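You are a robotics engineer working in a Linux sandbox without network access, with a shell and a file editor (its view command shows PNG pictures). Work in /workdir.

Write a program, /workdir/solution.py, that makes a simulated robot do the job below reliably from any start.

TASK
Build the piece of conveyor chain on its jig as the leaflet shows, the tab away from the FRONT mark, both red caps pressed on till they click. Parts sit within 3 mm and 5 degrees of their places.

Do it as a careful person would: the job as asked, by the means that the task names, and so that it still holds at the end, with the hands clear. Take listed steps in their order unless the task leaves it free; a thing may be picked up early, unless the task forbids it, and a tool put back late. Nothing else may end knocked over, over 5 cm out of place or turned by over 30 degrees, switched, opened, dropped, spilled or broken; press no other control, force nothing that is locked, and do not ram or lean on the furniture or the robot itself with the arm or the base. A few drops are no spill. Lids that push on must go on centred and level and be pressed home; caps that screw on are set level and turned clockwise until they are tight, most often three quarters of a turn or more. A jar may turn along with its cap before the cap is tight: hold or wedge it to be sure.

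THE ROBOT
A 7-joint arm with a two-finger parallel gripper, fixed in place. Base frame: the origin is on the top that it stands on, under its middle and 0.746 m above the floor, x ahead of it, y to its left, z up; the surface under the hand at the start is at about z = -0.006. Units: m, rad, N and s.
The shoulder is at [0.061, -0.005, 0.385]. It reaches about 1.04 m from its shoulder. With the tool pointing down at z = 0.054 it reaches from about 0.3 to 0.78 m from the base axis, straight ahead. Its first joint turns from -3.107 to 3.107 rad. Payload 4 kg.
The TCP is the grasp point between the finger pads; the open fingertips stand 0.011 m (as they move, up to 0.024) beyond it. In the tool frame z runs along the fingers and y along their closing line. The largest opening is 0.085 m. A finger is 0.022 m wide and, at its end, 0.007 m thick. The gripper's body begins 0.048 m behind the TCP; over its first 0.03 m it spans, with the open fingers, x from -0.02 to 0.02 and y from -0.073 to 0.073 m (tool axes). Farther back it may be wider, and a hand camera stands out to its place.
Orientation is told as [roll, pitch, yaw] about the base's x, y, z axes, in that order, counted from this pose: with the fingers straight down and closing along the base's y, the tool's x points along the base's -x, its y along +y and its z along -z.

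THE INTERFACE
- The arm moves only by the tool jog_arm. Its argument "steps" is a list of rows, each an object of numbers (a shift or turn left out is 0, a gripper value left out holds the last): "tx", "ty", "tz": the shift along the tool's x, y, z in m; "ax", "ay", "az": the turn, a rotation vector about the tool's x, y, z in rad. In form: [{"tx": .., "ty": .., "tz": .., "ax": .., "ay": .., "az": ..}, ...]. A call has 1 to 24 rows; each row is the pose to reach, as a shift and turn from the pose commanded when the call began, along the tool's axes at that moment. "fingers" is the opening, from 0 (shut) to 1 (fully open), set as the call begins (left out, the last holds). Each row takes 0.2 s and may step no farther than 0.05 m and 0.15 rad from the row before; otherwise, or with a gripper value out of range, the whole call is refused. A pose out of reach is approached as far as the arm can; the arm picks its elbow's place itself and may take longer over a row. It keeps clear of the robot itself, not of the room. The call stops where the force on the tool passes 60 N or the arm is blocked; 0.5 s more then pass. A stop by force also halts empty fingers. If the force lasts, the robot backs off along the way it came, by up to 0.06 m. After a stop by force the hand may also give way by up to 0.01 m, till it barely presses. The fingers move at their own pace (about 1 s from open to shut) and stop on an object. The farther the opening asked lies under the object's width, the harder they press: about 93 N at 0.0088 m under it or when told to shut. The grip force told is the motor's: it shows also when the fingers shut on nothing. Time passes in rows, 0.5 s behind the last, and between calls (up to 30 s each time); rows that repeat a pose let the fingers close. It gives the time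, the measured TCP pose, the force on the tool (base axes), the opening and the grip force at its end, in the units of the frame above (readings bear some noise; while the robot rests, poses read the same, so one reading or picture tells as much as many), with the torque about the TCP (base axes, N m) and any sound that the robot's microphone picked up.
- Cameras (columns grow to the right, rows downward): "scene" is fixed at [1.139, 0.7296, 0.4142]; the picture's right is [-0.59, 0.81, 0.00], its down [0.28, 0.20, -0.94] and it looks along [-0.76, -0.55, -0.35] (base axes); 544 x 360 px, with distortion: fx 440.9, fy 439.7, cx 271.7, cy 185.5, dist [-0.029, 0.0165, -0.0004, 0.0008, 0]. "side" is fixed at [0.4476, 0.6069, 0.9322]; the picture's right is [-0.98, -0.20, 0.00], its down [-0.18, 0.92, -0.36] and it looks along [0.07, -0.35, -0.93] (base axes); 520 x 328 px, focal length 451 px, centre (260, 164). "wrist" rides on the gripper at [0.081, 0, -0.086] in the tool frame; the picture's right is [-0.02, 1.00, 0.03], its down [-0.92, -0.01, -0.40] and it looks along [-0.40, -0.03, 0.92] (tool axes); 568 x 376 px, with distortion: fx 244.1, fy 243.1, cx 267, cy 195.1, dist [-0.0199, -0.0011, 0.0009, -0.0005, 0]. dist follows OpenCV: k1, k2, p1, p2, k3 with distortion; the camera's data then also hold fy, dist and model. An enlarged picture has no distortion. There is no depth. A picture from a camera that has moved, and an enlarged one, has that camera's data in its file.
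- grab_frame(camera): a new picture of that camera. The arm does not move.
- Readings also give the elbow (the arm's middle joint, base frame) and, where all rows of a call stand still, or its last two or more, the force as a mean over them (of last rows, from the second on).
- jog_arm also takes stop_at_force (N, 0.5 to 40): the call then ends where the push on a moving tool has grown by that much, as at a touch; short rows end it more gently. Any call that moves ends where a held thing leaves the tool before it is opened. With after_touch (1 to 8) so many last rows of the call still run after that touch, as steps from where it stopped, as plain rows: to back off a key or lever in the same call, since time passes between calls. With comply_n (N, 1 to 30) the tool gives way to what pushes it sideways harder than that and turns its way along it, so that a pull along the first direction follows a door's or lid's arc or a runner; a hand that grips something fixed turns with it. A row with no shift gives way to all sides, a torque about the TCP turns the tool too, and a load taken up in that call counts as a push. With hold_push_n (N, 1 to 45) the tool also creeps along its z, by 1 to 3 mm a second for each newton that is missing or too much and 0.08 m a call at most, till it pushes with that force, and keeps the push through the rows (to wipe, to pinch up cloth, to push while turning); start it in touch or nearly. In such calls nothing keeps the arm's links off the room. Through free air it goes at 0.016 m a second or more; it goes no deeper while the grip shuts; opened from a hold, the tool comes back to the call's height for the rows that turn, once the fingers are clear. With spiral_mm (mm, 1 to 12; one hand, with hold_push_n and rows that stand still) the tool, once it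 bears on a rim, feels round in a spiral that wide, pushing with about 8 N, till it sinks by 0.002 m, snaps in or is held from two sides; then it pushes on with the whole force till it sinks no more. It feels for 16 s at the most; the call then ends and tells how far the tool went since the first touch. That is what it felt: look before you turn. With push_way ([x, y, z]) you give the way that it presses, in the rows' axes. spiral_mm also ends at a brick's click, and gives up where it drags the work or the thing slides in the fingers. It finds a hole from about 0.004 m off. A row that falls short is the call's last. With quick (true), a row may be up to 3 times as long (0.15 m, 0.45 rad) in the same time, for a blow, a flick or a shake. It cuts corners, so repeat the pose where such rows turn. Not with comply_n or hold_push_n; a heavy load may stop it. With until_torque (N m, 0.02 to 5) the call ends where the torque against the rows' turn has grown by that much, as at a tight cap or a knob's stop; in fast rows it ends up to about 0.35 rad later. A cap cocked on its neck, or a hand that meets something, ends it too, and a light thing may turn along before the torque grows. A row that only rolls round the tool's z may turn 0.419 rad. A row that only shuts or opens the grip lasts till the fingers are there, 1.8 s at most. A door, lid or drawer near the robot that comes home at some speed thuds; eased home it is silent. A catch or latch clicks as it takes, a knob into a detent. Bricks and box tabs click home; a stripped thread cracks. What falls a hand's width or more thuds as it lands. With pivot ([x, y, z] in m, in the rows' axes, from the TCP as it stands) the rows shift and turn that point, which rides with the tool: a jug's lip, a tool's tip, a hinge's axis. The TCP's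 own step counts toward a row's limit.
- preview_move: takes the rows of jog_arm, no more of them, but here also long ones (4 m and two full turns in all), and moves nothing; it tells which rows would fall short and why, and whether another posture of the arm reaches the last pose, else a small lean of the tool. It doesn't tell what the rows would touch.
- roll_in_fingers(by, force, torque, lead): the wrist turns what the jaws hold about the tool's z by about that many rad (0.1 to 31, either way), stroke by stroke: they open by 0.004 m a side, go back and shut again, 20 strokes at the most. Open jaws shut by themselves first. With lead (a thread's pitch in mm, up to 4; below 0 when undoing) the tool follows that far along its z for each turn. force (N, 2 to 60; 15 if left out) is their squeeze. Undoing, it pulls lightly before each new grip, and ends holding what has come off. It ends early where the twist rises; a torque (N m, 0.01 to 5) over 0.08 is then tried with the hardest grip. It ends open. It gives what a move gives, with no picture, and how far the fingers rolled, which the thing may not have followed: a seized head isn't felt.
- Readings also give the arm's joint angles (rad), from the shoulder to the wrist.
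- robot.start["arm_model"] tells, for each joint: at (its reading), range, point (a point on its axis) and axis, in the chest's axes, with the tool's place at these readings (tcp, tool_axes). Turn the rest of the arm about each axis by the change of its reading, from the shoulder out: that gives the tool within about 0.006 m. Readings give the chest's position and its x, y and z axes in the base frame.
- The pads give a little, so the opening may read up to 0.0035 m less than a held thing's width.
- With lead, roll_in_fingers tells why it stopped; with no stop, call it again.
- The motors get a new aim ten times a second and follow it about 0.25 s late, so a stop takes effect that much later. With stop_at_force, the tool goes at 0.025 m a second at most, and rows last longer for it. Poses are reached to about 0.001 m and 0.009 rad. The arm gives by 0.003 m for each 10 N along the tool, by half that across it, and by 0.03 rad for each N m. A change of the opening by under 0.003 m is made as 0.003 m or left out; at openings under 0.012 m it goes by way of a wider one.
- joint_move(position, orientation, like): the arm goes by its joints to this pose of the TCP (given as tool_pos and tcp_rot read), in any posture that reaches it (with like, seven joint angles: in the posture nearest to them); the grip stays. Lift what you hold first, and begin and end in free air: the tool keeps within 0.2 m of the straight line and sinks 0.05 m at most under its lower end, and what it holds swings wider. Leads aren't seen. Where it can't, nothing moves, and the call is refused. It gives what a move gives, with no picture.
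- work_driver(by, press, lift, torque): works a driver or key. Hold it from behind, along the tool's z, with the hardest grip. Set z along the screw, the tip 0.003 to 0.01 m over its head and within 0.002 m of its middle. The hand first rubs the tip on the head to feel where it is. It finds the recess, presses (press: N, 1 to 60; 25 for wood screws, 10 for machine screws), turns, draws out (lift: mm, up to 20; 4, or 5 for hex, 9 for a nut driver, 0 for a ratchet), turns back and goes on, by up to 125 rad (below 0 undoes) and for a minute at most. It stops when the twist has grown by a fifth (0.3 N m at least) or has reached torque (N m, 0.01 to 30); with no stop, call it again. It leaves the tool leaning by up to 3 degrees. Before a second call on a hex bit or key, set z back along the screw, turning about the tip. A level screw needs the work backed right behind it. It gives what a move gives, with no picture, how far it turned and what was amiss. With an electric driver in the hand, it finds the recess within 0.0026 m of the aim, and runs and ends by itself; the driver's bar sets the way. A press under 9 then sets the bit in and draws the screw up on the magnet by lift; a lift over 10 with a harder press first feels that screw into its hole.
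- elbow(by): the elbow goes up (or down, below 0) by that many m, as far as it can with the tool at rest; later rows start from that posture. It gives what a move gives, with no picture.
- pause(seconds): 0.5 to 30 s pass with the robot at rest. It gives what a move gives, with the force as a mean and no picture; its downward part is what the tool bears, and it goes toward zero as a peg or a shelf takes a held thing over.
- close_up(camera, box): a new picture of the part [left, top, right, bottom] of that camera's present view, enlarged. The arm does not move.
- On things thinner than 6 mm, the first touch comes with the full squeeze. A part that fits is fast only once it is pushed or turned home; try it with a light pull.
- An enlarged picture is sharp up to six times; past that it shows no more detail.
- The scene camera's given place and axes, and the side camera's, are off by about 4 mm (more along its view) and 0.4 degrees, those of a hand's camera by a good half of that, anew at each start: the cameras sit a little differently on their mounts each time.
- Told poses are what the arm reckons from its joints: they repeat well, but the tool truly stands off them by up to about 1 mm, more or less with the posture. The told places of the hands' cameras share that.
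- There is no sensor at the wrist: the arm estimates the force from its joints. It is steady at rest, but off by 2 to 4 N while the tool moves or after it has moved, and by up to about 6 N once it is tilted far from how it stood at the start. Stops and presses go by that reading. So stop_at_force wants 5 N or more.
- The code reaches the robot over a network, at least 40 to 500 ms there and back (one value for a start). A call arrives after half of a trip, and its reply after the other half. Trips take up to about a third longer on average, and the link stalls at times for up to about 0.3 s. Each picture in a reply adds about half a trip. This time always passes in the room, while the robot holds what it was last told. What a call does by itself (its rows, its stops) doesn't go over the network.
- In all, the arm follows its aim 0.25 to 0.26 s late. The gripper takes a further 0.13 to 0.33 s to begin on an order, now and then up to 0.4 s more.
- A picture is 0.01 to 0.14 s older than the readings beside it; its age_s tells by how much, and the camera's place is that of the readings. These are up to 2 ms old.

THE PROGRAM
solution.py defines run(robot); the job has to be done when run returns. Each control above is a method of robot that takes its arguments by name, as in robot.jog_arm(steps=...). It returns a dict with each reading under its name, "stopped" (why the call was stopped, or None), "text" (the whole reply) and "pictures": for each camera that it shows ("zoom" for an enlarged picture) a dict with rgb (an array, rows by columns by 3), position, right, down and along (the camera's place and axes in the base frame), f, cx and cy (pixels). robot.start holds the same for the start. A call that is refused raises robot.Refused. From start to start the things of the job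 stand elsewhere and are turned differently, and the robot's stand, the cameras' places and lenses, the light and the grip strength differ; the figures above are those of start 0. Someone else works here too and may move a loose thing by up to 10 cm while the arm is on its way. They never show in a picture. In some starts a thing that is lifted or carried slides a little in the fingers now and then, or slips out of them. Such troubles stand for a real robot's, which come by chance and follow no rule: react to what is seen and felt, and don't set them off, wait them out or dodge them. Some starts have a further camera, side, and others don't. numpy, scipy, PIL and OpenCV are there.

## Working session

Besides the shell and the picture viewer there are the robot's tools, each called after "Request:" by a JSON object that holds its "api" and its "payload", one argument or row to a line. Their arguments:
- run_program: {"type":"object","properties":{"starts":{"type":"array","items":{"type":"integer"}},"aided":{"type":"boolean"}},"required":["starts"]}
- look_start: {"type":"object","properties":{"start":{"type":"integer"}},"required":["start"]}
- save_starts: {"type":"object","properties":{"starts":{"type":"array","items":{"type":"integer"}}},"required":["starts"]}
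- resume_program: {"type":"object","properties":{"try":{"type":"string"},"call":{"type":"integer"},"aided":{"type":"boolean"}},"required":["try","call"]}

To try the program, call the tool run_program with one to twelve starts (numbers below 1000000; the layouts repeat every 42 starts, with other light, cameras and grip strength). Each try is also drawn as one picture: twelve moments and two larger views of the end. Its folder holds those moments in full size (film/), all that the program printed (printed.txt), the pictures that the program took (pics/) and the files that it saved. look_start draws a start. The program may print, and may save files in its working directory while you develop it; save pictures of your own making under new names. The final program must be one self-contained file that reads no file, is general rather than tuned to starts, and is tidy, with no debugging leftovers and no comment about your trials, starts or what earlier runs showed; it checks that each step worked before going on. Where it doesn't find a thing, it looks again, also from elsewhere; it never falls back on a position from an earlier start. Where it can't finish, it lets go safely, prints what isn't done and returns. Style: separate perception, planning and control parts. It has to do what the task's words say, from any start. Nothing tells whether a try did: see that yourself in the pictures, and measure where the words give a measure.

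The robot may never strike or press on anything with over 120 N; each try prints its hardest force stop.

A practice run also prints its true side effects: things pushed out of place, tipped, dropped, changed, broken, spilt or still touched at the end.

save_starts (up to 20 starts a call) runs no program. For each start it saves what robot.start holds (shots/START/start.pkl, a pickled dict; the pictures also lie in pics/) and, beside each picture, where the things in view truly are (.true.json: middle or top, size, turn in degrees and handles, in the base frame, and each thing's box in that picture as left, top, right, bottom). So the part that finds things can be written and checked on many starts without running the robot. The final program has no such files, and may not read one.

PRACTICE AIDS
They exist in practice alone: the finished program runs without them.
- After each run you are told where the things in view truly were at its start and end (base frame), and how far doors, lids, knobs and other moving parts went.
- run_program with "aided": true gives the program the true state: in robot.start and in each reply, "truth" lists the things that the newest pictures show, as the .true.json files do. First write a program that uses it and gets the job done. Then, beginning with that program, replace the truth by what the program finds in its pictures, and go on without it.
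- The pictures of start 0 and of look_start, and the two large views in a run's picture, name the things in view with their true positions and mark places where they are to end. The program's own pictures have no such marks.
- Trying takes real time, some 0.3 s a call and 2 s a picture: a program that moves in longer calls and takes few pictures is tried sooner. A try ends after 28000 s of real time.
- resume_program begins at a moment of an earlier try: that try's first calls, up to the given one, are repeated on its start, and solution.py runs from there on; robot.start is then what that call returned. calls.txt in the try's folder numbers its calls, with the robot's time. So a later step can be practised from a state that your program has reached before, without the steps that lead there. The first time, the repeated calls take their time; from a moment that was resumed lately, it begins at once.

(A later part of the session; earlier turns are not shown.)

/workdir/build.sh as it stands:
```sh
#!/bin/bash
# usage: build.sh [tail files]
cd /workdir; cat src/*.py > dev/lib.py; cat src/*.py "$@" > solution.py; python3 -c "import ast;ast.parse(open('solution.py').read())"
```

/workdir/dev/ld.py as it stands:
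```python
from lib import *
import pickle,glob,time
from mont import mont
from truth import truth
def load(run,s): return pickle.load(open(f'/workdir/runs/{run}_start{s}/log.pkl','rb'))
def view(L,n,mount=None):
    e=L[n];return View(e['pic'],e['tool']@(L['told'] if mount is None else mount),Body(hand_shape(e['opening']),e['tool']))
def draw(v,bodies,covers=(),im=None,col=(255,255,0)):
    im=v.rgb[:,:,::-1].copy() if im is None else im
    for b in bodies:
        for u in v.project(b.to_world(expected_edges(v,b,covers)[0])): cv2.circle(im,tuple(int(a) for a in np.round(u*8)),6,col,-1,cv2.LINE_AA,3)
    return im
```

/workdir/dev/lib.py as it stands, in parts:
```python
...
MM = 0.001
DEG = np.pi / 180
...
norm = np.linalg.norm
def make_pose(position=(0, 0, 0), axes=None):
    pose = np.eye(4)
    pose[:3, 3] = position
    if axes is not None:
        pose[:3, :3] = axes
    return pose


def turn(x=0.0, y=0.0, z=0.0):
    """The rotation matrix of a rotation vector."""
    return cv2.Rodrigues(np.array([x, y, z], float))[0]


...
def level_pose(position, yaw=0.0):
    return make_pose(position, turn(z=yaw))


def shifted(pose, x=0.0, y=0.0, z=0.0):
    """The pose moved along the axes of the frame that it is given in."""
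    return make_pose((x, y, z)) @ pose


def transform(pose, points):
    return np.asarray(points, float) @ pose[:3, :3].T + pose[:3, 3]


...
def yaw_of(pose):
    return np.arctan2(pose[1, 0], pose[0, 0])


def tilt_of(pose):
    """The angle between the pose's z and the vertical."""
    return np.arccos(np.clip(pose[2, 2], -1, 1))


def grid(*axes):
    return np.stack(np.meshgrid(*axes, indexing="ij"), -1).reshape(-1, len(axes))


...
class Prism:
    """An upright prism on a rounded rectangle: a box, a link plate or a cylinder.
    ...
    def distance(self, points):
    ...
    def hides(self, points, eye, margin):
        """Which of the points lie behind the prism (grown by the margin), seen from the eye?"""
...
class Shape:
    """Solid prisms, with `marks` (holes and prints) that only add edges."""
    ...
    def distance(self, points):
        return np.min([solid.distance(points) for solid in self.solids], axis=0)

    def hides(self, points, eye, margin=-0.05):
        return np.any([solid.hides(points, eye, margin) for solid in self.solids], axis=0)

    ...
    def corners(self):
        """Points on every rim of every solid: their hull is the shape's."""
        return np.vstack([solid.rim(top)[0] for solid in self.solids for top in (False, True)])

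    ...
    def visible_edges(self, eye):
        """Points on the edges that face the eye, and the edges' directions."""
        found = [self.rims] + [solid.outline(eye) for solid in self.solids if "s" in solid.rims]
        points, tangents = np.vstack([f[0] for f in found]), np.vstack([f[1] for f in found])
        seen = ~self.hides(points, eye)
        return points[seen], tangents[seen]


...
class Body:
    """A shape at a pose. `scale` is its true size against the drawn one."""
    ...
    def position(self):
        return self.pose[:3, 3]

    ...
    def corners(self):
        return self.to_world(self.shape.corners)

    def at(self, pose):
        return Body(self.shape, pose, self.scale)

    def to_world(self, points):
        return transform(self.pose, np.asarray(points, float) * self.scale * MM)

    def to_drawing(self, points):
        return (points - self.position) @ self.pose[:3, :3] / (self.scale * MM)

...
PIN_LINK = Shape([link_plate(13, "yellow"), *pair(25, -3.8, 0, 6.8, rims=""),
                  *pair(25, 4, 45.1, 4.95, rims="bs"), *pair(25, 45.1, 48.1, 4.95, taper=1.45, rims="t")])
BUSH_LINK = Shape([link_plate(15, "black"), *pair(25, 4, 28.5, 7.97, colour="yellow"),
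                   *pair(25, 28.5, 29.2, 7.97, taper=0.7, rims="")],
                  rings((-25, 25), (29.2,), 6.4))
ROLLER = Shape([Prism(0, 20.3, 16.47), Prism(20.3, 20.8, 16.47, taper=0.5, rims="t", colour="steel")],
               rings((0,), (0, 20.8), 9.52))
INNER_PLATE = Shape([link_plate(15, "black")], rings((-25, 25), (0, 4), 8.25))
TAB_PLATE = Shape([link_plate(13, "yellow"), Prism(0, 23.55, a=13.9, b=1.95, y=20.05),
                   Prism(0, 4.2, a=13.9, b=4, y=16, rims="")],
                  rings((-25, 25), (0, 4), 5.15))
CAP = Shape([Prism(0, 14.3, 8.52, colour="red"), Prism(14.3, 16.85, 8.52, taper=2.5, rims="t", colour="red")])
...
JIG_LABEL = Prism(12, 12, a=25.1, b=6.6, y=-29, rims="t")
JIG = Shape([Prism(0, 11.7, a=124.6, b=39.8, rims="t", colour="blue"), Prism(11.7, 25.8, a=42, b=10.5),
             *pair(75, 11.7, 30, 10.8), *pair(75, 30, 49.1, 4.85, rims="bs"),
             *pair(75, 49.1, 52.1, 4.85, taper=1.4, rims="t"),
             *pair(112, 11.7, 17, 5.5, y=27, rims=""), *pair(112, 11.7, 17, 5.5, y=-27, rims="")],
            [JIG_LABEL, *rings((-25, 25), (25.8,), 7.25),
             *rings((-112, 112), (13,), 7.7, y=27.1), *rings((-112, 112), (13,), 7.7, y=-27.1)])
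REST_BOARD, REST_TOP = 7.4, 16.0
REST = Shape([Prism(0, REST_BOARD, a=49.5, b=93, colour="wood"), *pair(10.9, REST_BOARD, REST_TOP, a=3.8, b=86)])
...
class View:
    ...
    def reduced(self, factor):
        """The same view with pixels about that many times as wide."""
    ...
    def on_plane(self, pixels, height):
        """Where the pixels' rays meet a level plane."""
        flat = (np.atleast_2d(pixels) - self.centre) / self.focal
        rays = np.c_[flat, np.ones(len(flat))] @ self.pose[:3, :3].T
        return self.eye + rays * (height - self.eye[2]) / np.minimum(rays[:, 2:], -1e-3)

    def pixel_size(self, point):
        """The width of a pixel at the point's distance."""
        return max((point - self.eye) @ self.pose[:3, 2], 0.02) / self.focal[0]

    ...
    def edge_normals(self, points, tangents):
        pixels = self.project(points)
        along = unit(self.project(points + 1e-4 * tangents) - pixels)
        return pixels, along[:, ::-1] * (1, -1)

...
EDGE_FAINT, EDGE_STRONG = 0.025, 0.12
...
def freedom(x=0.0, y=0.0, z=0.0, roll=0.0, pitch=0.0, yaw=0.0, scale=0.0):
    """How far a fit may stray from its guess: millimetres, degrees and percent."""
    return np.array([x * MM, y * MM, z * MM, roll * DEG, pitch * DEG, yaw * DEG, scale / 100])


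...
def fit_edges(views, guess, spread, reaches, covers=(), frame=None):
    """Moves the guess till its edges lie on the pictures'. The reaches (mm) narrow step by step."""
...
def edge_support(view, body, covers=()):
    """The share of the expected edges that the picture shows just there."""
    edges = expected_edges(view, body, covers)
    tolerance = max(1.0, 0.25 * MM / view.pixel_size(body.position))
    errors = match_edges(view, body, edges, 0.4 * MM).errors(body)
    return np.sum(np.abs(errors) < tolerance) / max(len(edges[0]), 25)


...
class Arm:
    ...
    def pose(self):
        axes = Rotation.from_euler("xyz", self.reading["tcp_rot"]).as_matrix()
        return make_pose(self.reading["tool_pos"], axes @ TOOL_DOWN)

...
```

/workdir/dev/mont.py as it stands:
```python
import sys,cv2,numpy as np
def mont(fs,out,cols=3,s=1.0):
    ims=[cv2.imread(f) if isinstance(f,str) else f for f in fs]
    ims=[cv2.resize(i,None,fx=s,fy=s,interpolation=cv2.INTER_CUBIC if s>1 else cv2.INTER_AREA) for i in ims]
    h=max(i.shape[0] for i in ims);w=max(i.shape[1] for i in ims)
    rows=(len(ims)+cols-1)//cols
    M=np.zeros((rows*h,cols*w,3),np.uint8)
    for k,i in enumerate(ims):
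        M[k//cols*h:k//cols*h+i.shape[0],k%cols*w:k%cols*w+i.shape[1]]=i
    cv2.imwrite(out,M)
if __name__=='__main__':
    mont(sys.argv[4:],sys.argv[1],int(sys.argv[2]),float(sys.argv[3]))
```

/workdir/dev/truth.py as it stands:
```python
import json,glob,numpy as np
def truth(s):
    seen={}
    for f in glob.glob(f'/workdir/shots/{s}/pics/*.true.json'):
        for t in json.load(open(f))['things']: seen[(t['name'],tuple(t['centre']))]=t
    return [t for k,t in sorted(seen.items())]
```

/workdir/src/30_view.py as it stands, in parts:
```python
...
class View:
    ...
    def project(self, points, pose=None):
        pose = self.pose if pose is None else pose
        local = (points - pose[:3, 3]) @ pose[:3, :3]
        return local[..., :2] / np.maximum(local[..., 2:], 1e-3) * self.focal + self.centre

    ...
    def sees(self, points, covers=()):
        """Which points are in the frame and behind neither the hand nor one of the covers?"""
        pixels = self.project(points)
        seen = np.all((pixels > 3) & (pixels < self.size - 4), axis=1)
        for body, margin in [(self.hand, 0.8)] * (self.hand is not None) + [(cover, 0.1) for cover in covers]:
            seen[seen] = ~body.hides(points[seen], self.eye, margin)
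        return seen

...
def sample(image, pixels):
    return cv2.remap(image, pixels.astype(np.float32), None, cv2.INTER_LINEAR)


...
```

View /workdir/pics/a.png

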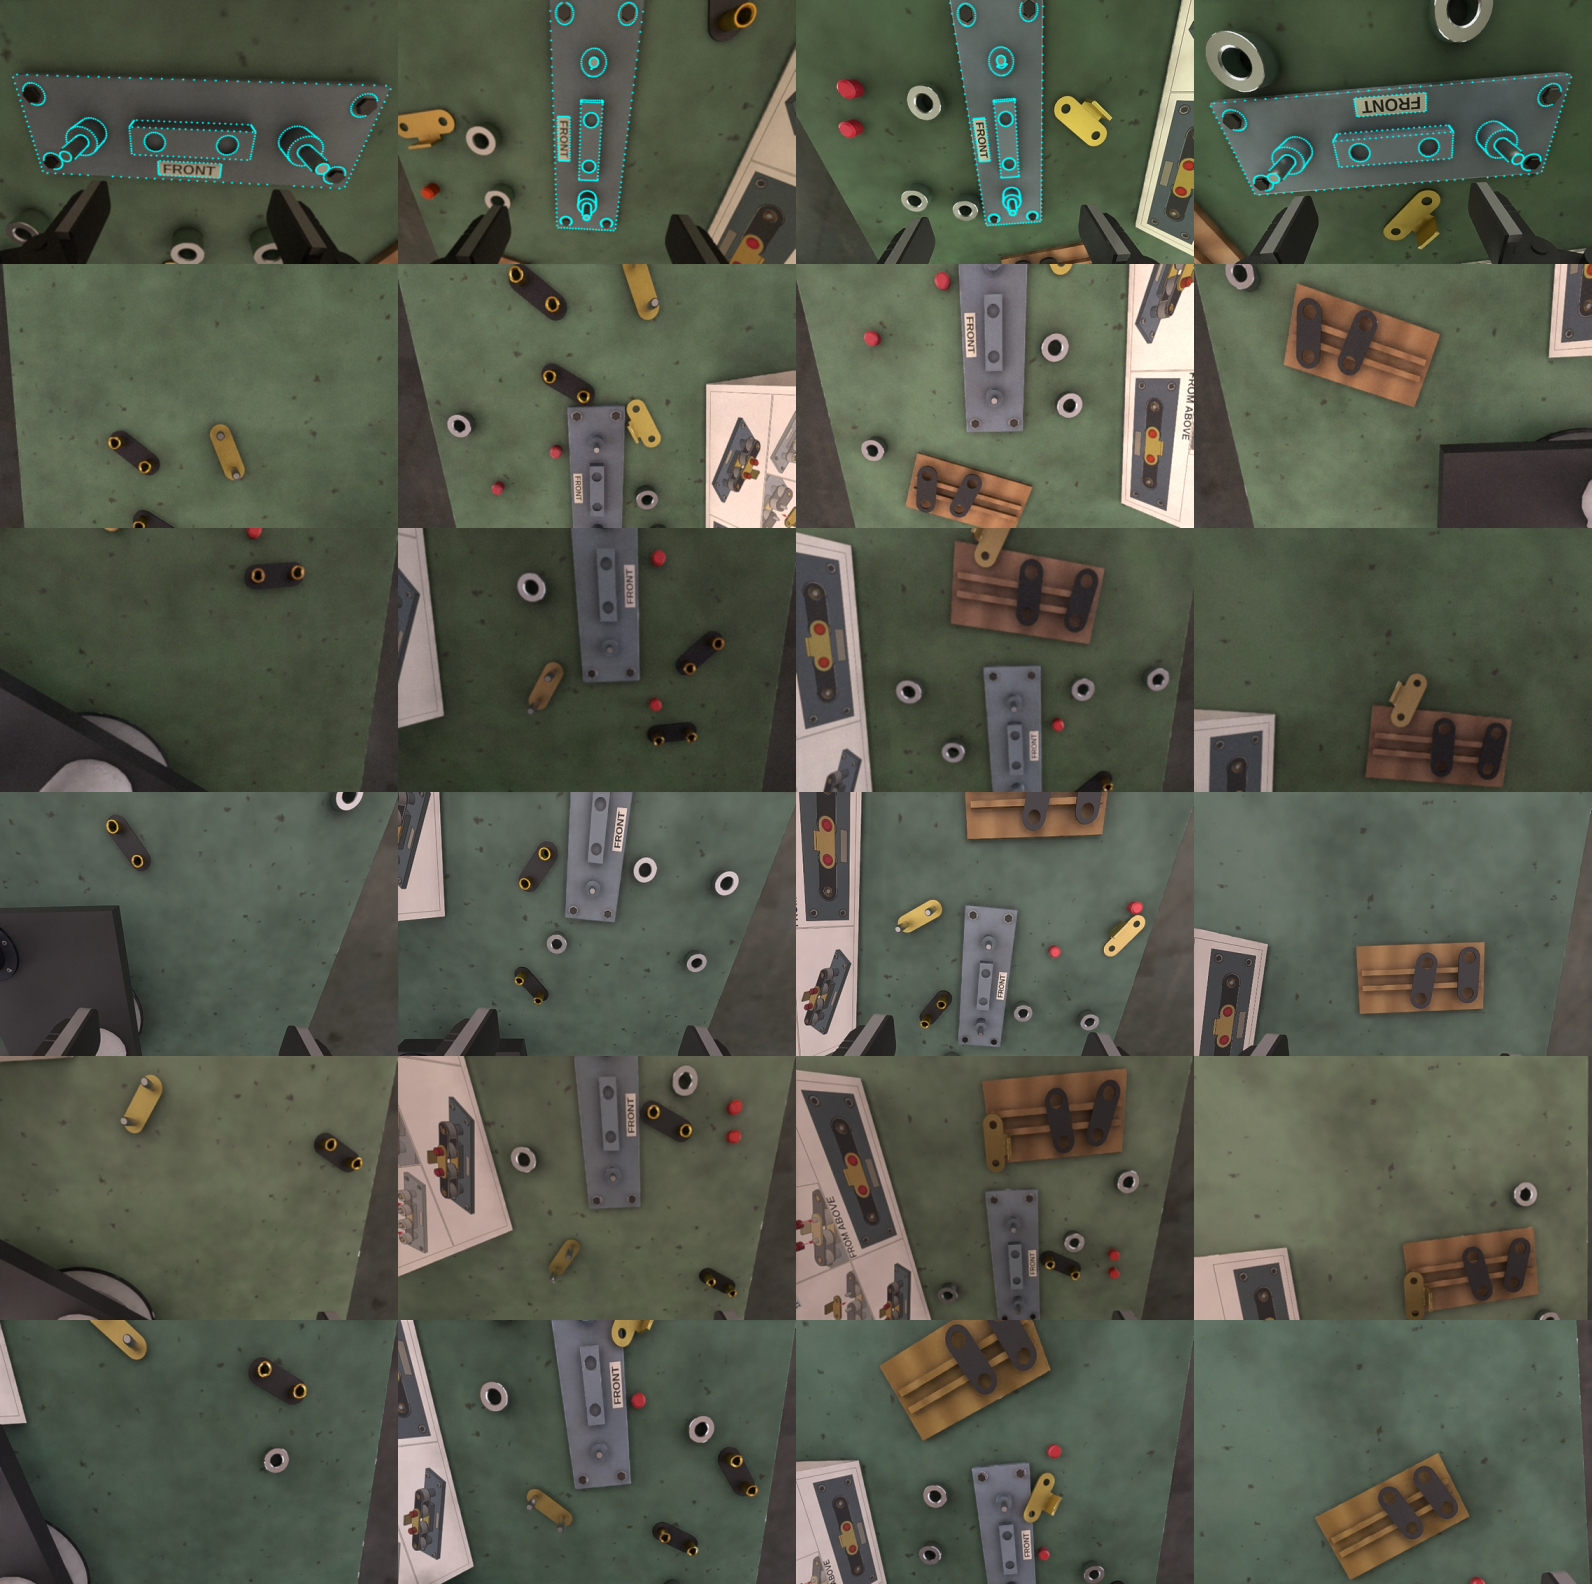

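```bash
cd /workdir/dev; cat >> ld.py <<'E'
SH={'pin link':PIN_LINK,'bush link':BUSH_LINK,'chain roller':ROLLER,'inner link plate':INNER_PLATE,'tab plate':TAB_PLATE,'pin cap':CAP,'link plate rest':REST}
def true_body(t,scale):
    sh=SH[t['name']];scale=1 if sh is REST else scale;c=(sh.corners.min(0)+sh.corners.max(0))/2
    return Body(sh,level_pose(t['centre'],t['yaw']*DEG)@make_pose(-c*scale*MM),scale)
E
cat > t4.py <<'E'
from ld import *
C=pickle.load(open('/tmp/cal.pkl','rb'))
def feat(t): return np.c_[t[:,0]-t[:,1],t[:,2]-t[:,1],t.mean(1)]
for s,(run,m,jp,sc) in C.items():
    L=load(run,s);jig=Body(JIG,jp,sc);V=[view(L,'s%d'%i,m) for i in range(4)]
    v=view(L,'j1',m);lab=sample(v.tones,v.project(jig.to_world(grid(np.linspace(-24,24,30),np.linspace(-35,-23,8),[12])))[None])[0]
    W=np.percentile(lab,75,axis=0);acc={}
    for v in V:
        P=jig.to_world(grid(np.linspace(-300,300,30),np.linspace(-200,150,20),[0]));P=P[v.sees(P)];acc.setdefault('bench',[]).append(sample(v.tones,v.project(P)[None])[0])
        for n,b in [(t['name'][:3],true_body(t,sc)) for t in truth(s) if t['name'] in SH]+[('jig',jig)]:
            X,col=b.shape.skin;ok=~b.shape.hides(X,b.to_drawing(v.eye))&v.sees(b.to_world(X))
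            for c in set(col[ok]): acc.setdefault(n+c[:2],[]).append(sample(v.tones,v.project(b.to_world(X[ok&(col==c)]))[None])[0])
    if s==0: print('   W           ',''.join('%-17s'%k for k in sorted(acc)))
    acc.setdefault('linwo',[W[None]])
    print('%2d'%s,(np.exp(W)-20).astype(int),*['%4d %4d %4d |'%tuple(100*np.median(feat(np.vstack(a)-W),0)) for k,a in sorted(acc.items())])
E
python3 t4.py
```

```text
   W            bench            busbl            busye            chast            innbl            jigbl            pinre            pinye            tabye            
 0 [187 166 153]  -18  -13  -48 |    0    4 -111 |    7  -26 -132 |    0    5    0 |    0    5  -83 |  -12    8  -82 |    0    0    0 |   64    8  -70 |   10  -49  -43 |    7  -48  -18 |
 1 [166 151 128]  -16   -8  -51 |    1    3  -88 |   12  -31 -109 |    2    3   10 |    3    5  -84 |  -10    4  -77 |    0    0    0 |   82  -30  -83 |   14  -53  -14 |   19  -43  -13 |
 2 [160 143 122]  -19   -6  -42 |   -1    4  -98 |    8  -32 -113 |   -1    4   -7 |    0    5  -84 |  -12    7  -60 |    0    0    0 |   52  -21  -69 |    9  -41  -25 |   10  -54  -15 |
 4 [173 156 152]  -17  -17  -78 |   -2    0 -132 |    9  -25 -136 |    0    3  -21 |    0    3 -116 |  -13    1  -69 |    0    0    0 |   71    2  -90 |   13  -28  -67 |   11  -28  -45 |
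 5 [191 173 166]  -17   -5  -57 |   -2    2 -110 |    6  -41 -121 |   -2    4  -13 |   -1    6  -82 |  -11    5  -48 |    0    0    0 |   72    8  -59 |    6  -45  -15 |    7  -34    0 |
 6 [164 155 128]  -16   -6  -48 |    0    5 -109 |    9  -33 -117 |    0    3  -11 |    1    7  -87 |   -7    7  -62 |    0    0    0 |   82  -17  -61 |   11  -41  -37 |   16  -38   -3 |
 7 [146 144 120]  -17  -11  -54 |    0    6 -102 |   10  -32 -107 |   -1    2    7 |   -1    7  -75 |  -11   10  -24 |    0    0    0 |  101   25  -57 |   10  -38  -18 |    9  -56  -14 |
14 [146 127 117]  -14  -11  -40 |   -3    0 -106 |    3  -33 -111 |   -2    2   -3 |   -1    5  -90 |  -12    1  -55 |    0    0    0 |   75    1  -62 |    4  -37  -36 |   10  -32  -53 |
15 [197 174 167]  -22   -8  -71 |   -2    4 -120 |    4  -32 -139 |    0    2  -28 |   -2    4  -97 |  -16    5  -67 |    0    0    0 |   55    5  -78 |    8  -39  -57 |    5  -44  -38 |
```

```bash
cd /workdir; cat > src/25_kinds.py <<'E'

@dataclass
class Grip:
    """A way to pinch a part: the pads close across the line from `start` to `end` (mm).

    `closing` is the closing direction in the part's frame, or None where any direction
    across the line will do. `rank` is what the planner counts against this grip.
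    """
    start: tuple
    end: tuple
    width: float
    closing: tuple = None
    rank: float = 0.0


@dataclass(eq=False)
class Kind:
    """A sort of part. It looks the same after a turn by `period` about its z (0: any turn).

    `lies` are the rolls about its x, in degrees, at which it can rest on a flat top.
    """
    name: str
    shape: Shape
    colour: str
    period: float
    lies: tuple
    grips: list
    two_sided: bool = False


ALONG, ACROSS = (1, 0, 0), (0, 1, 0)
PIN_LINKS = Kind("pin link", PIN_LINK, "yellow", np.pi, (0, 31.5, 100.1, 180),
                 [Grip((0, 0, 16), (0, 0, 44), 59.9, ALONG),
                  *[Grip((x, 0, 16), (x, 0, 44), 9.9, rank=0.6) for x in (-25, 25)],
                  Grip((-11, 0, 2), (11, 0, 2), 26, ACROSS, rank=0.3)])
BUSH_LINKS = Kind("bush link", BUSH_LINK, "black", np.pi, (0, 106, 180),
                  [Grip((0, 0, 7), (0, 0, 28), 66, ALONG),
                   *[Grip((x, 0, 7), (x, 0, 28), 16, rank=0.6) for x in (-25, 25)],
                   Grip((-11, 0, 2), (11, 0, 2), 30, ACROSS, rank=0.8)])
ROLLERS = Kind("roller", ROLLER, "steel", 0, (0, 90), [Grip((0, 0, 3), (0, 0, 18), 33)], two_sided=True)
INNER_PLATES = Kind("inner plate", INNER_PLATE, "black", np.pi, (0,),
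                    [Grip((x - 11, 0, 2), (x + 11, 0, 2), 30, ACROSS, rank=abs(x) / 25) for x in (0, -7, 7, -14, 14)],
                    two_sided=True)
TAB_PLATES = Kind("tab plate", TAB_PLATE, "yellow", 2 * np.pi, (0, -90, 147.8),
                  [Grip((0, 20.05, 6), (0, 20.05, 23), 3.9, ACROSS),
                   Grip((0, 20.05, 6), (0, 20.05, 23), 27.8, ALONG, rank=0.4),
                   *[Grip((x - 2, 0, 2), (x + 2, 0, 2), 26, ACROSS, rank=2.0) for x in (-25, 25)]])
CAPS = Kind("cap", CAP, "red", 0, (0, 90, 180), [Grip((0, 0, 2), (0, 0, 14), 17)])
KINDS = (PIN_LINKS, BUSH_LINKS, ROLLERS, INNER_PLATES, TAB_PLATES, CAPS)


@dataclass(eq=False)
class Seat:
    """A part's place in the jig's drawing. Its underside first meets what it goes on at `entry`."""
    kind: Kind
    x: float
    z: float
    entry: float


# The leaflet's steps 2 to 7.
SEATS = [Seat(PIN_LINKS, 0, 25.8, 29.6),
         *[Seat(BUSH_LINKS, x, 29.9, 73.9) for x in (-50, 50)],
         *[Seat(ROLLERS, x, 33.9, 59.1) for x in (-75, -25, 25, 75)],
         *[Seat(INNER_PLATES, x, 54.8, 59.1) for x in (-50, 50)],
         Seat(TAB_PLATES, 0, 59.1, 73.9),
         *[Seat(CAPS, x, 63.1, 73.9) for x in (-25, 25)]]

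E
cat > src/40_parts.py <<'E'

# =============================================================================
# Perception: finding things
# =============================================================================


class Palette:
    """Tells colours apart under the present light, against the white of the jig's label."""

    def __init__(self, views, jig):
        label = jig.to_world(grid(np.linspace(-24, 24, 30), np.linspace(-6, 6, 8) + JIG_LABEL.y, [JIG_LABEL.z1]))
        around = jig.to_world(grid(np.linspace(-150, 150, 30), (-110, -90, -70, 70, 90, 110), [0]))
        self.white = np.percentile(self._tones(views, label), 75, axis=0)
        bench = np.median(self._tones(views, around), axis=0) - self.white
        self.bench_warmth = min(bench[0] - bench[1], -0.1)

    @staticmethod
    def _tones(views, points):
        return np.vstack([sample(view.tones, view.project(points)[None])[0][view.sees(points)] for view in views])

    def masks(self, view):
        tones = view.tones - self.white.astype(np.float32)
        warmth, blueness, light = tones[..., 0] - tones[..., 1], tones[..., 2] - tones[..., 1], tones.mean(2)
        not_green = warmth > self.bench_warmth * 0.45
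        grey = not_green & (warmth < 0.12) & (blueness > -0.1)
        return {"red": warmth > 0.33,
                "yellow": not_green & (warmth < 0.33) & (warmth - blueness > 0.2),
                "wood": (warmth > 0.06) & (warmth < 0.5) & (warmth - blueness > 0.15),
                "black": grey & (light < -0.4),
                "steel": grey & (light > -1.0),
                "paper": grey & (light > -0.4)}


@dataclass(eq=False)
class Part:
    """A loose part as it was last seen, and how well the picture bore it out."""
    kind: Kind
    body: Body
    merit: float


def colour_agreement(view, masks, body, covers=()):
    """The share of the body's visible faces that have their colour, in the worst of its colours."""
    points, colours = body.shape.skin
    world = body.to_world(points)
    seen = ~body.shape.hides(points, body.to_drawing(view.eye)) & view.sees(world, covers)
    columns, rows = np.round(view.project(world)).astype(int).T
    shares = [masks[colour][rows[which], columns[which]].mean()
              for colour in set(colours) if (which := seen & (colours == colour)).sum() > 3]
    return min(shares, default=0.5)


def resting(shape, scale, roll, height):
    """The shape lying with that roll on a level top, its middle over the origin."""
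    body = Body(shape, make_pose(axes=turn(x=roll * DEG)), scale)
    low, high = body.corners.min(0), body.corners.max(0)
    return body.at(shifted(body.pose, *-(low + high)[:2] / 2, height - low[2]))


def middle_of(body):
    return body.to_world((body.shape.corners.min(0) + body.shape.corners.max(0)) / 2)


def rough_poses(view, masks, kind, model, spots, step, yaws, covers):
    """Tries the model at all spots and yaws. Gives the best try in each patch, best first."""
    coarse = view.reduced(step / view.pixel_size(spots.mean(0)) / 1.5)
    fitting = np.any([masks[colour] for colour in set(kind.shape.skin[1])], axis=0).astype(np.float32)
    patches = np.unique(np.floor(spots / 0.036), axis=0, return_inverse=True)[1].ravel()
    tries = []
    for patch in range(patches.max() + 1):
        here = spots[patches == patch]
        middle, best = here.mean(0), (0.0, None)
        for yaw in yaws:
            body = model.at(level_pose(middle, yaw) @ model.pose)
            skin = body.to_world(kind.shape.skin[0][::3])
            colour = sample(fitting, view.project(skin[:, None] + here - middle)).mean(0)
            likely = colour > 0.45
            if not likely.any():
                continue
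            points, tangents = body.shape.visible_edges(body.to_drawing(view.eye))
            thin = slice(None, None, 1 + len(points) // 120)
            world, tangents = body.to_world(points[thin]), tangents[thin] @ body.pose[:3, :3].T
            seen = view.sees(world, covers)
            if seen.mean() < 0.4:
                continue
            shifts = here[likely] - middle
            contrast = coarse.contrast(coarse.project(world[seen, None] + shifts),
                                       view.edge_normals(world[seen], tangents[seen])[1])
            scores = np.sqrt(np.minimum(norm(contrast, axis=2) / EDGE_STRONG, 1)).mean(0) * (1 + colour[likely]) / 2
            if scores.max() > best[0]:
                best = scores.max(), body.at(shifted(body.pose, *shifts[scores.argmax()]))
        if best[0] > 0.42:
            tries.append(best)
    return [body for _, body in sorted(tries, key=lambda entry: -entry[0])]


def merit_of(view, masks, body, covers=()):
    """How well the picture bears the body out, from 0 to 1."""
    return edge_support(view, body, covers) * min(1.0, 0.3 + colour_agreement(view, masks, body, covers) * 1.2)


GOOD_MERIT = 0.6


def find_parts(view, masks, kind, scale, spots, height, covers=(), toppled=False):
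    """The parts of one kind that lie over the spots, at about the height of a level top."""
    step = 0.003
    reach = max(3, int(0.048 / view.pixel_size(spots.mean(0) + (0, 0, height))))
    mask = masks[kind.colour].astype(np.uint8)
    if kind.colour in ("black", "steel"):
        mask -= cv2.morphologyEx(mask, cv2.MORPH_OPEN, np.ones((reach, reach), np.uint8))
    density = cv2.blur(mask.astype(np.float32), (reach // 2, reach // 2))
    spots = spots[sample(density, view.project(spots + (0, 0, height + 0.008))[:, None])[:, 0] > 0.12]
    found = []
    for roll in (kind.lies if toppled else kind.lies[:1]) if len(spots) else ():
        period = kind.period if roll % 180 == 0 else 2 * np.pi
        yaws = np.arange(0, max(period, 0.01), 7.5 * DEG if kind.period else 15 * DEG)
        model = resting(kind.shape, scale, roll, height)
        for guess in rough_poses(view, masks, kind, model, spots, step, yaws, covers)[:12]:
            yaw = 8 if period else 0
            flat = fit_edges([view], guess, freedom(4, 4, yaw=yaw), (3, 2, 1, 0.6), covers)
            part = Part(kind, flat, merit_of(view, masks, flat, covers))
            if part.merit < 0.8:
                askew = fit_edges([view], flat, freedom(6, 6, 10, 12, 12, yaw), (3, 2.5, 2, 1.5, 1, 0.6), covers)
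                merit = merit_of(view, masks, askew, covers) - 0.08
                if merit > part.merit:
                    part = Part(kind, askew, merit)
            if part.merit > GOOD_MERIT:
                found.append(part)
    return found


def distinct(parts):
    """Of the finds that claim the same room, only the best."""
    kept = []
    for part in sorted(parts, key=lambda part: -part.merit):
        if all(np.mean(other.body.distance(part.body.corners) < 0.003) < 0.2
               and norm((middle_of(other.body) - middle_of(part.body))[:2]) > 0.014 for other in kept):
            kept.append(part)
    return kept


def largest_blob(mask, closing):
    mask = cv2.morphologyEx(mask.astype(np.uint8), cv2.MORPH_OPEN, np.ones((3, 3), np.uint8))
    mask = cv2.morphologyEx(mask, cv2.MORPH_CLOSE, np.ones((closing, closing), np.uint8))
    labels, _ = ndimage.label(mask)
    sizes = np.bincount(labels.ravel(), minlength=2)[1:]
    return np.argwhere(labels == sizes.argmax() + 1)[:, ::-1].astype(float)


def find_rest(view, masks, height, covers=()):
    """The wooden rest of the inner plates and its edge support, or (None, 0)."""
    pixels = largest_blob(masks["wood"], 1)
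    if len(pixels) < 200:
        return None, 0.0
    wood = masks["wood"].astype(np.float32)
    steps = np.arange(-0.09, 0.09, 0.006)
    spots = grid(steps, steps, [0.0]) + view.on_plane(pixels, height + REST_BOARD * MM).mean(0)
    board = grid(np.linspace(-47, 47, 9), np.linspace(-90, 90, 17), [0.0]) * MM
    yaws = np.arange(0, np.pi, 5 * DEG)
    shares = np.array([sample(wood, view.project((board @ turn(z=yaw).T)[:, None] + spots)).mean(0) for yaw in yaws])
    yaw, spot = np.unravel_index(shares.argmax(), shares.shape)
    if shares.max() < 0.5:
        return None, 0.0
    rest = Body(REST, level_pose(spots[spot] - (0, 0, REST_BOARD * MM), yaws[yaw]))
    rest = fit_edges([view], rest, freedom(10, 10, yaw=8), (8, 6, 4, 3, 2), covers)
    return rest, shares.max() * view.sees(rest.corners).mean()


LEAFLET_SLANT = 60 * DEG


def find_leaflet(views, palette, jig):
    """The leaflet as a board that leans away from the jig, from its lower edge. Or None."""
    sheets = []
    for view in views:
        pixels = largest_blob(palette.masks(view)["paper"], 5)
        if len(pixels) * view.pixel_size(jig.position) ** 2 > 0.003:
            sheets.append(view.on_plane(pixels[::3], jig.position[2]) - jig.position)
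    if not sheets:
        return None
    paper = np.vstack(sheets)
    yaws = np.arange(0, 2 * np.pi, DEG)
    gaps = [np.percentile(paper @ turn(z=yaw)[:, 1], 0.5) for yaw in yaws]
    axes, gap = turn(z=yaws[np.argmax(gaps)]), max(gaps)
    foot = paper[paper @ axes[:, 1] < gap + 0.025] @ axes[:, 0]
    if gap < 0.08 or np.ptp(foot) > 0.8:
        return None
    half = np.ptp(foot) / 2 / MM + 5
    origin = jig.position + axes @ ((foot.min() + foot.max()) / 2, gap, 0)
    board = Shape([Prism(-170, 3, a=half, b=175, y=175)])
    return Body(board, make_pose(origin, axes @ turn(x=LEAFLET_SLANT)))

E
./build.sh; cd dev; cat > t5.py <<'E'
from ld import *
import lib,sys
lib.GOOD_MERIT=.45
C=pickle.load(open('/tmp/cal.pkl','rb'))
for s,(run,m,jp,sc) in C.items():
    L=load(run,s);jig=Body(JIG,jp,sc);V=[view(L,'s%d'%i,m) for i in range(4)];t0=time.time()
    pal=Palette([view(L,'j%d'%i,m) for i in range(4)],jig);h=jp[2,3]
    leaf=find_leaflet(V+[view(L,'over',m)],pal,jig)
    rest=max((find_rest(v,pal.masks(v),h) for v in V),key=lambda r:r[1])
    T=[(t['name'],true_body(t,sc)) for t in truth(s) if t['name'] in SH];F=[]
    for v in V:
        M=pal.masks(v);sp=transform(jp,grid(np.arange(-.5,.5,.003),np.arange(-.3,.3,.003),[0]));sp=sp[v.sees(sp,[leaf])]*(1,1,0)
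        for k in KINDS:
            for i in range(0,len(sp),30000): F+=find_parts(v,M,k,sc,sp[i:i+30000],h+.016*(k is INNER_PLATES),[jig])
    F=distinct(F);out=[];used=set()
    for n,b in T:
        if b.shape is REST: continue
        c=[(norm(middle_of(f.body)-middle_of(b)),f) for f in F if f.body.shape is b.shape]
        e,f=min(c,key=lambda x:x[0],default=(9,None))
        if e<.01: used.add(f);out.append('%s %.1f/%.2f'%(n[:5],e/MM,f.merit)+('t%d'%(tilt_of(f.body.pose)/DEG) if tilt_of(f.body.pose)>.01 else ''))
        else: out.append('MISS '+n)
    print(s,'%.0fs'%(time.time()-t0),*out,'| FALSE',[(f.kind.name,round(float(f.merit),2),jig.to_drawing(f.body.position).round().tolist()) for f in F if f not in used])
    print('     leaf',jig.to_drawing(leaf.position).round(),round(leaf.shape.solids[0].a*2),round(yaw_of(leaf.pose)/DEG),'rest',rest[0].position.round(3),round(yaw_of(rest[0].pose)/DEG),round(rest[1],2))
v=view(load('008',5),'s0',C[5][1]);print(v.on_plane(np.array([[111,908-792],[129,1050-792],[2,910-792]])/.7,.1))
v=view(load('006',0),'s3',C[0][1]);print(v.on_plane(np.array([[1441-1194,455-264],[1590-1194,450-264]])/.7,.1))
E
python3 t5.py
```

```text
0 35s bush  1.4/0.72 bush  2.0/0.74 chain 1.1/0.81 chain 1.6/0.78 chain 1.1/0.78 chain 1.5/0.80 inner 1.4/0.98 inner 1.3/0.95 pin c 1.8/0.81 pin c 2.4/0.87 pin l 1.0/0.97 tab p 0.9/0.94 | FALSE [('bush link', 0.81, [-1.0, -0.0, 0.0]), ('roller', 0.56, [6.0, -24.0, 0.0]), ('roller', 0.5, [-37.0, -1.0, -5.0]), ('inner plate', 0.5, [-51.0, -4.0, 16.0]), ('roller', 0.47, [244.0, -61.0, -13.0])]
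     leaf [ 50. 175.   0.] 450 -174 rest [ 0.234  0.315 -0.006] 160 0.8
1 36s bush  1.0/0.70 bush  1.5/0.72 chain 1.2/0.75 chain 1.5/0.73 chain 1.5/0.72 chain 0.8/0.73 inner 0.8/0.93 inner 1.4/0.93 pin c 0.6/0.94 pin c 0.8/0.88 pin l 0.7/0.96 tab p 1.2/0.88 | FALSE [('roller', 0.53, [16.0, -5.0, 0.0]), ('roller', 0.47, [-220.0, 91.0, 0.0]), ('tab plate', 0.45, [264.0, -114.0, 0.0]), ('pin link', 0.45, [225.0, -150.0, 4.0])]
     leaf [ 21. 175.   0.] 479 134 rest [ 0.415  0.204 -0.   ] 116 0.75Traceback (most recent call last):
  File "/workdir/dev/t5.py", line 12, in <module>
    M=pal.masks(v);sp=transform(jp,grid(np.arange(-.5,.5,.003),np.arange(-.3,.3,.003),[0]));sp=sp[v.sees(sp,[leaf])]*(1,1,0)
                                                                                                  ~~~~~~^^^^^^^^^^^
  File "/workdir/dev/lib.py", line 430, in sees
    seen[seen] = ~body.hides(points[seen], self.eye, margin)
                  ^^^^^^^^^^
AttributeError: 'NoneType' object has no attribute 'hides'
```

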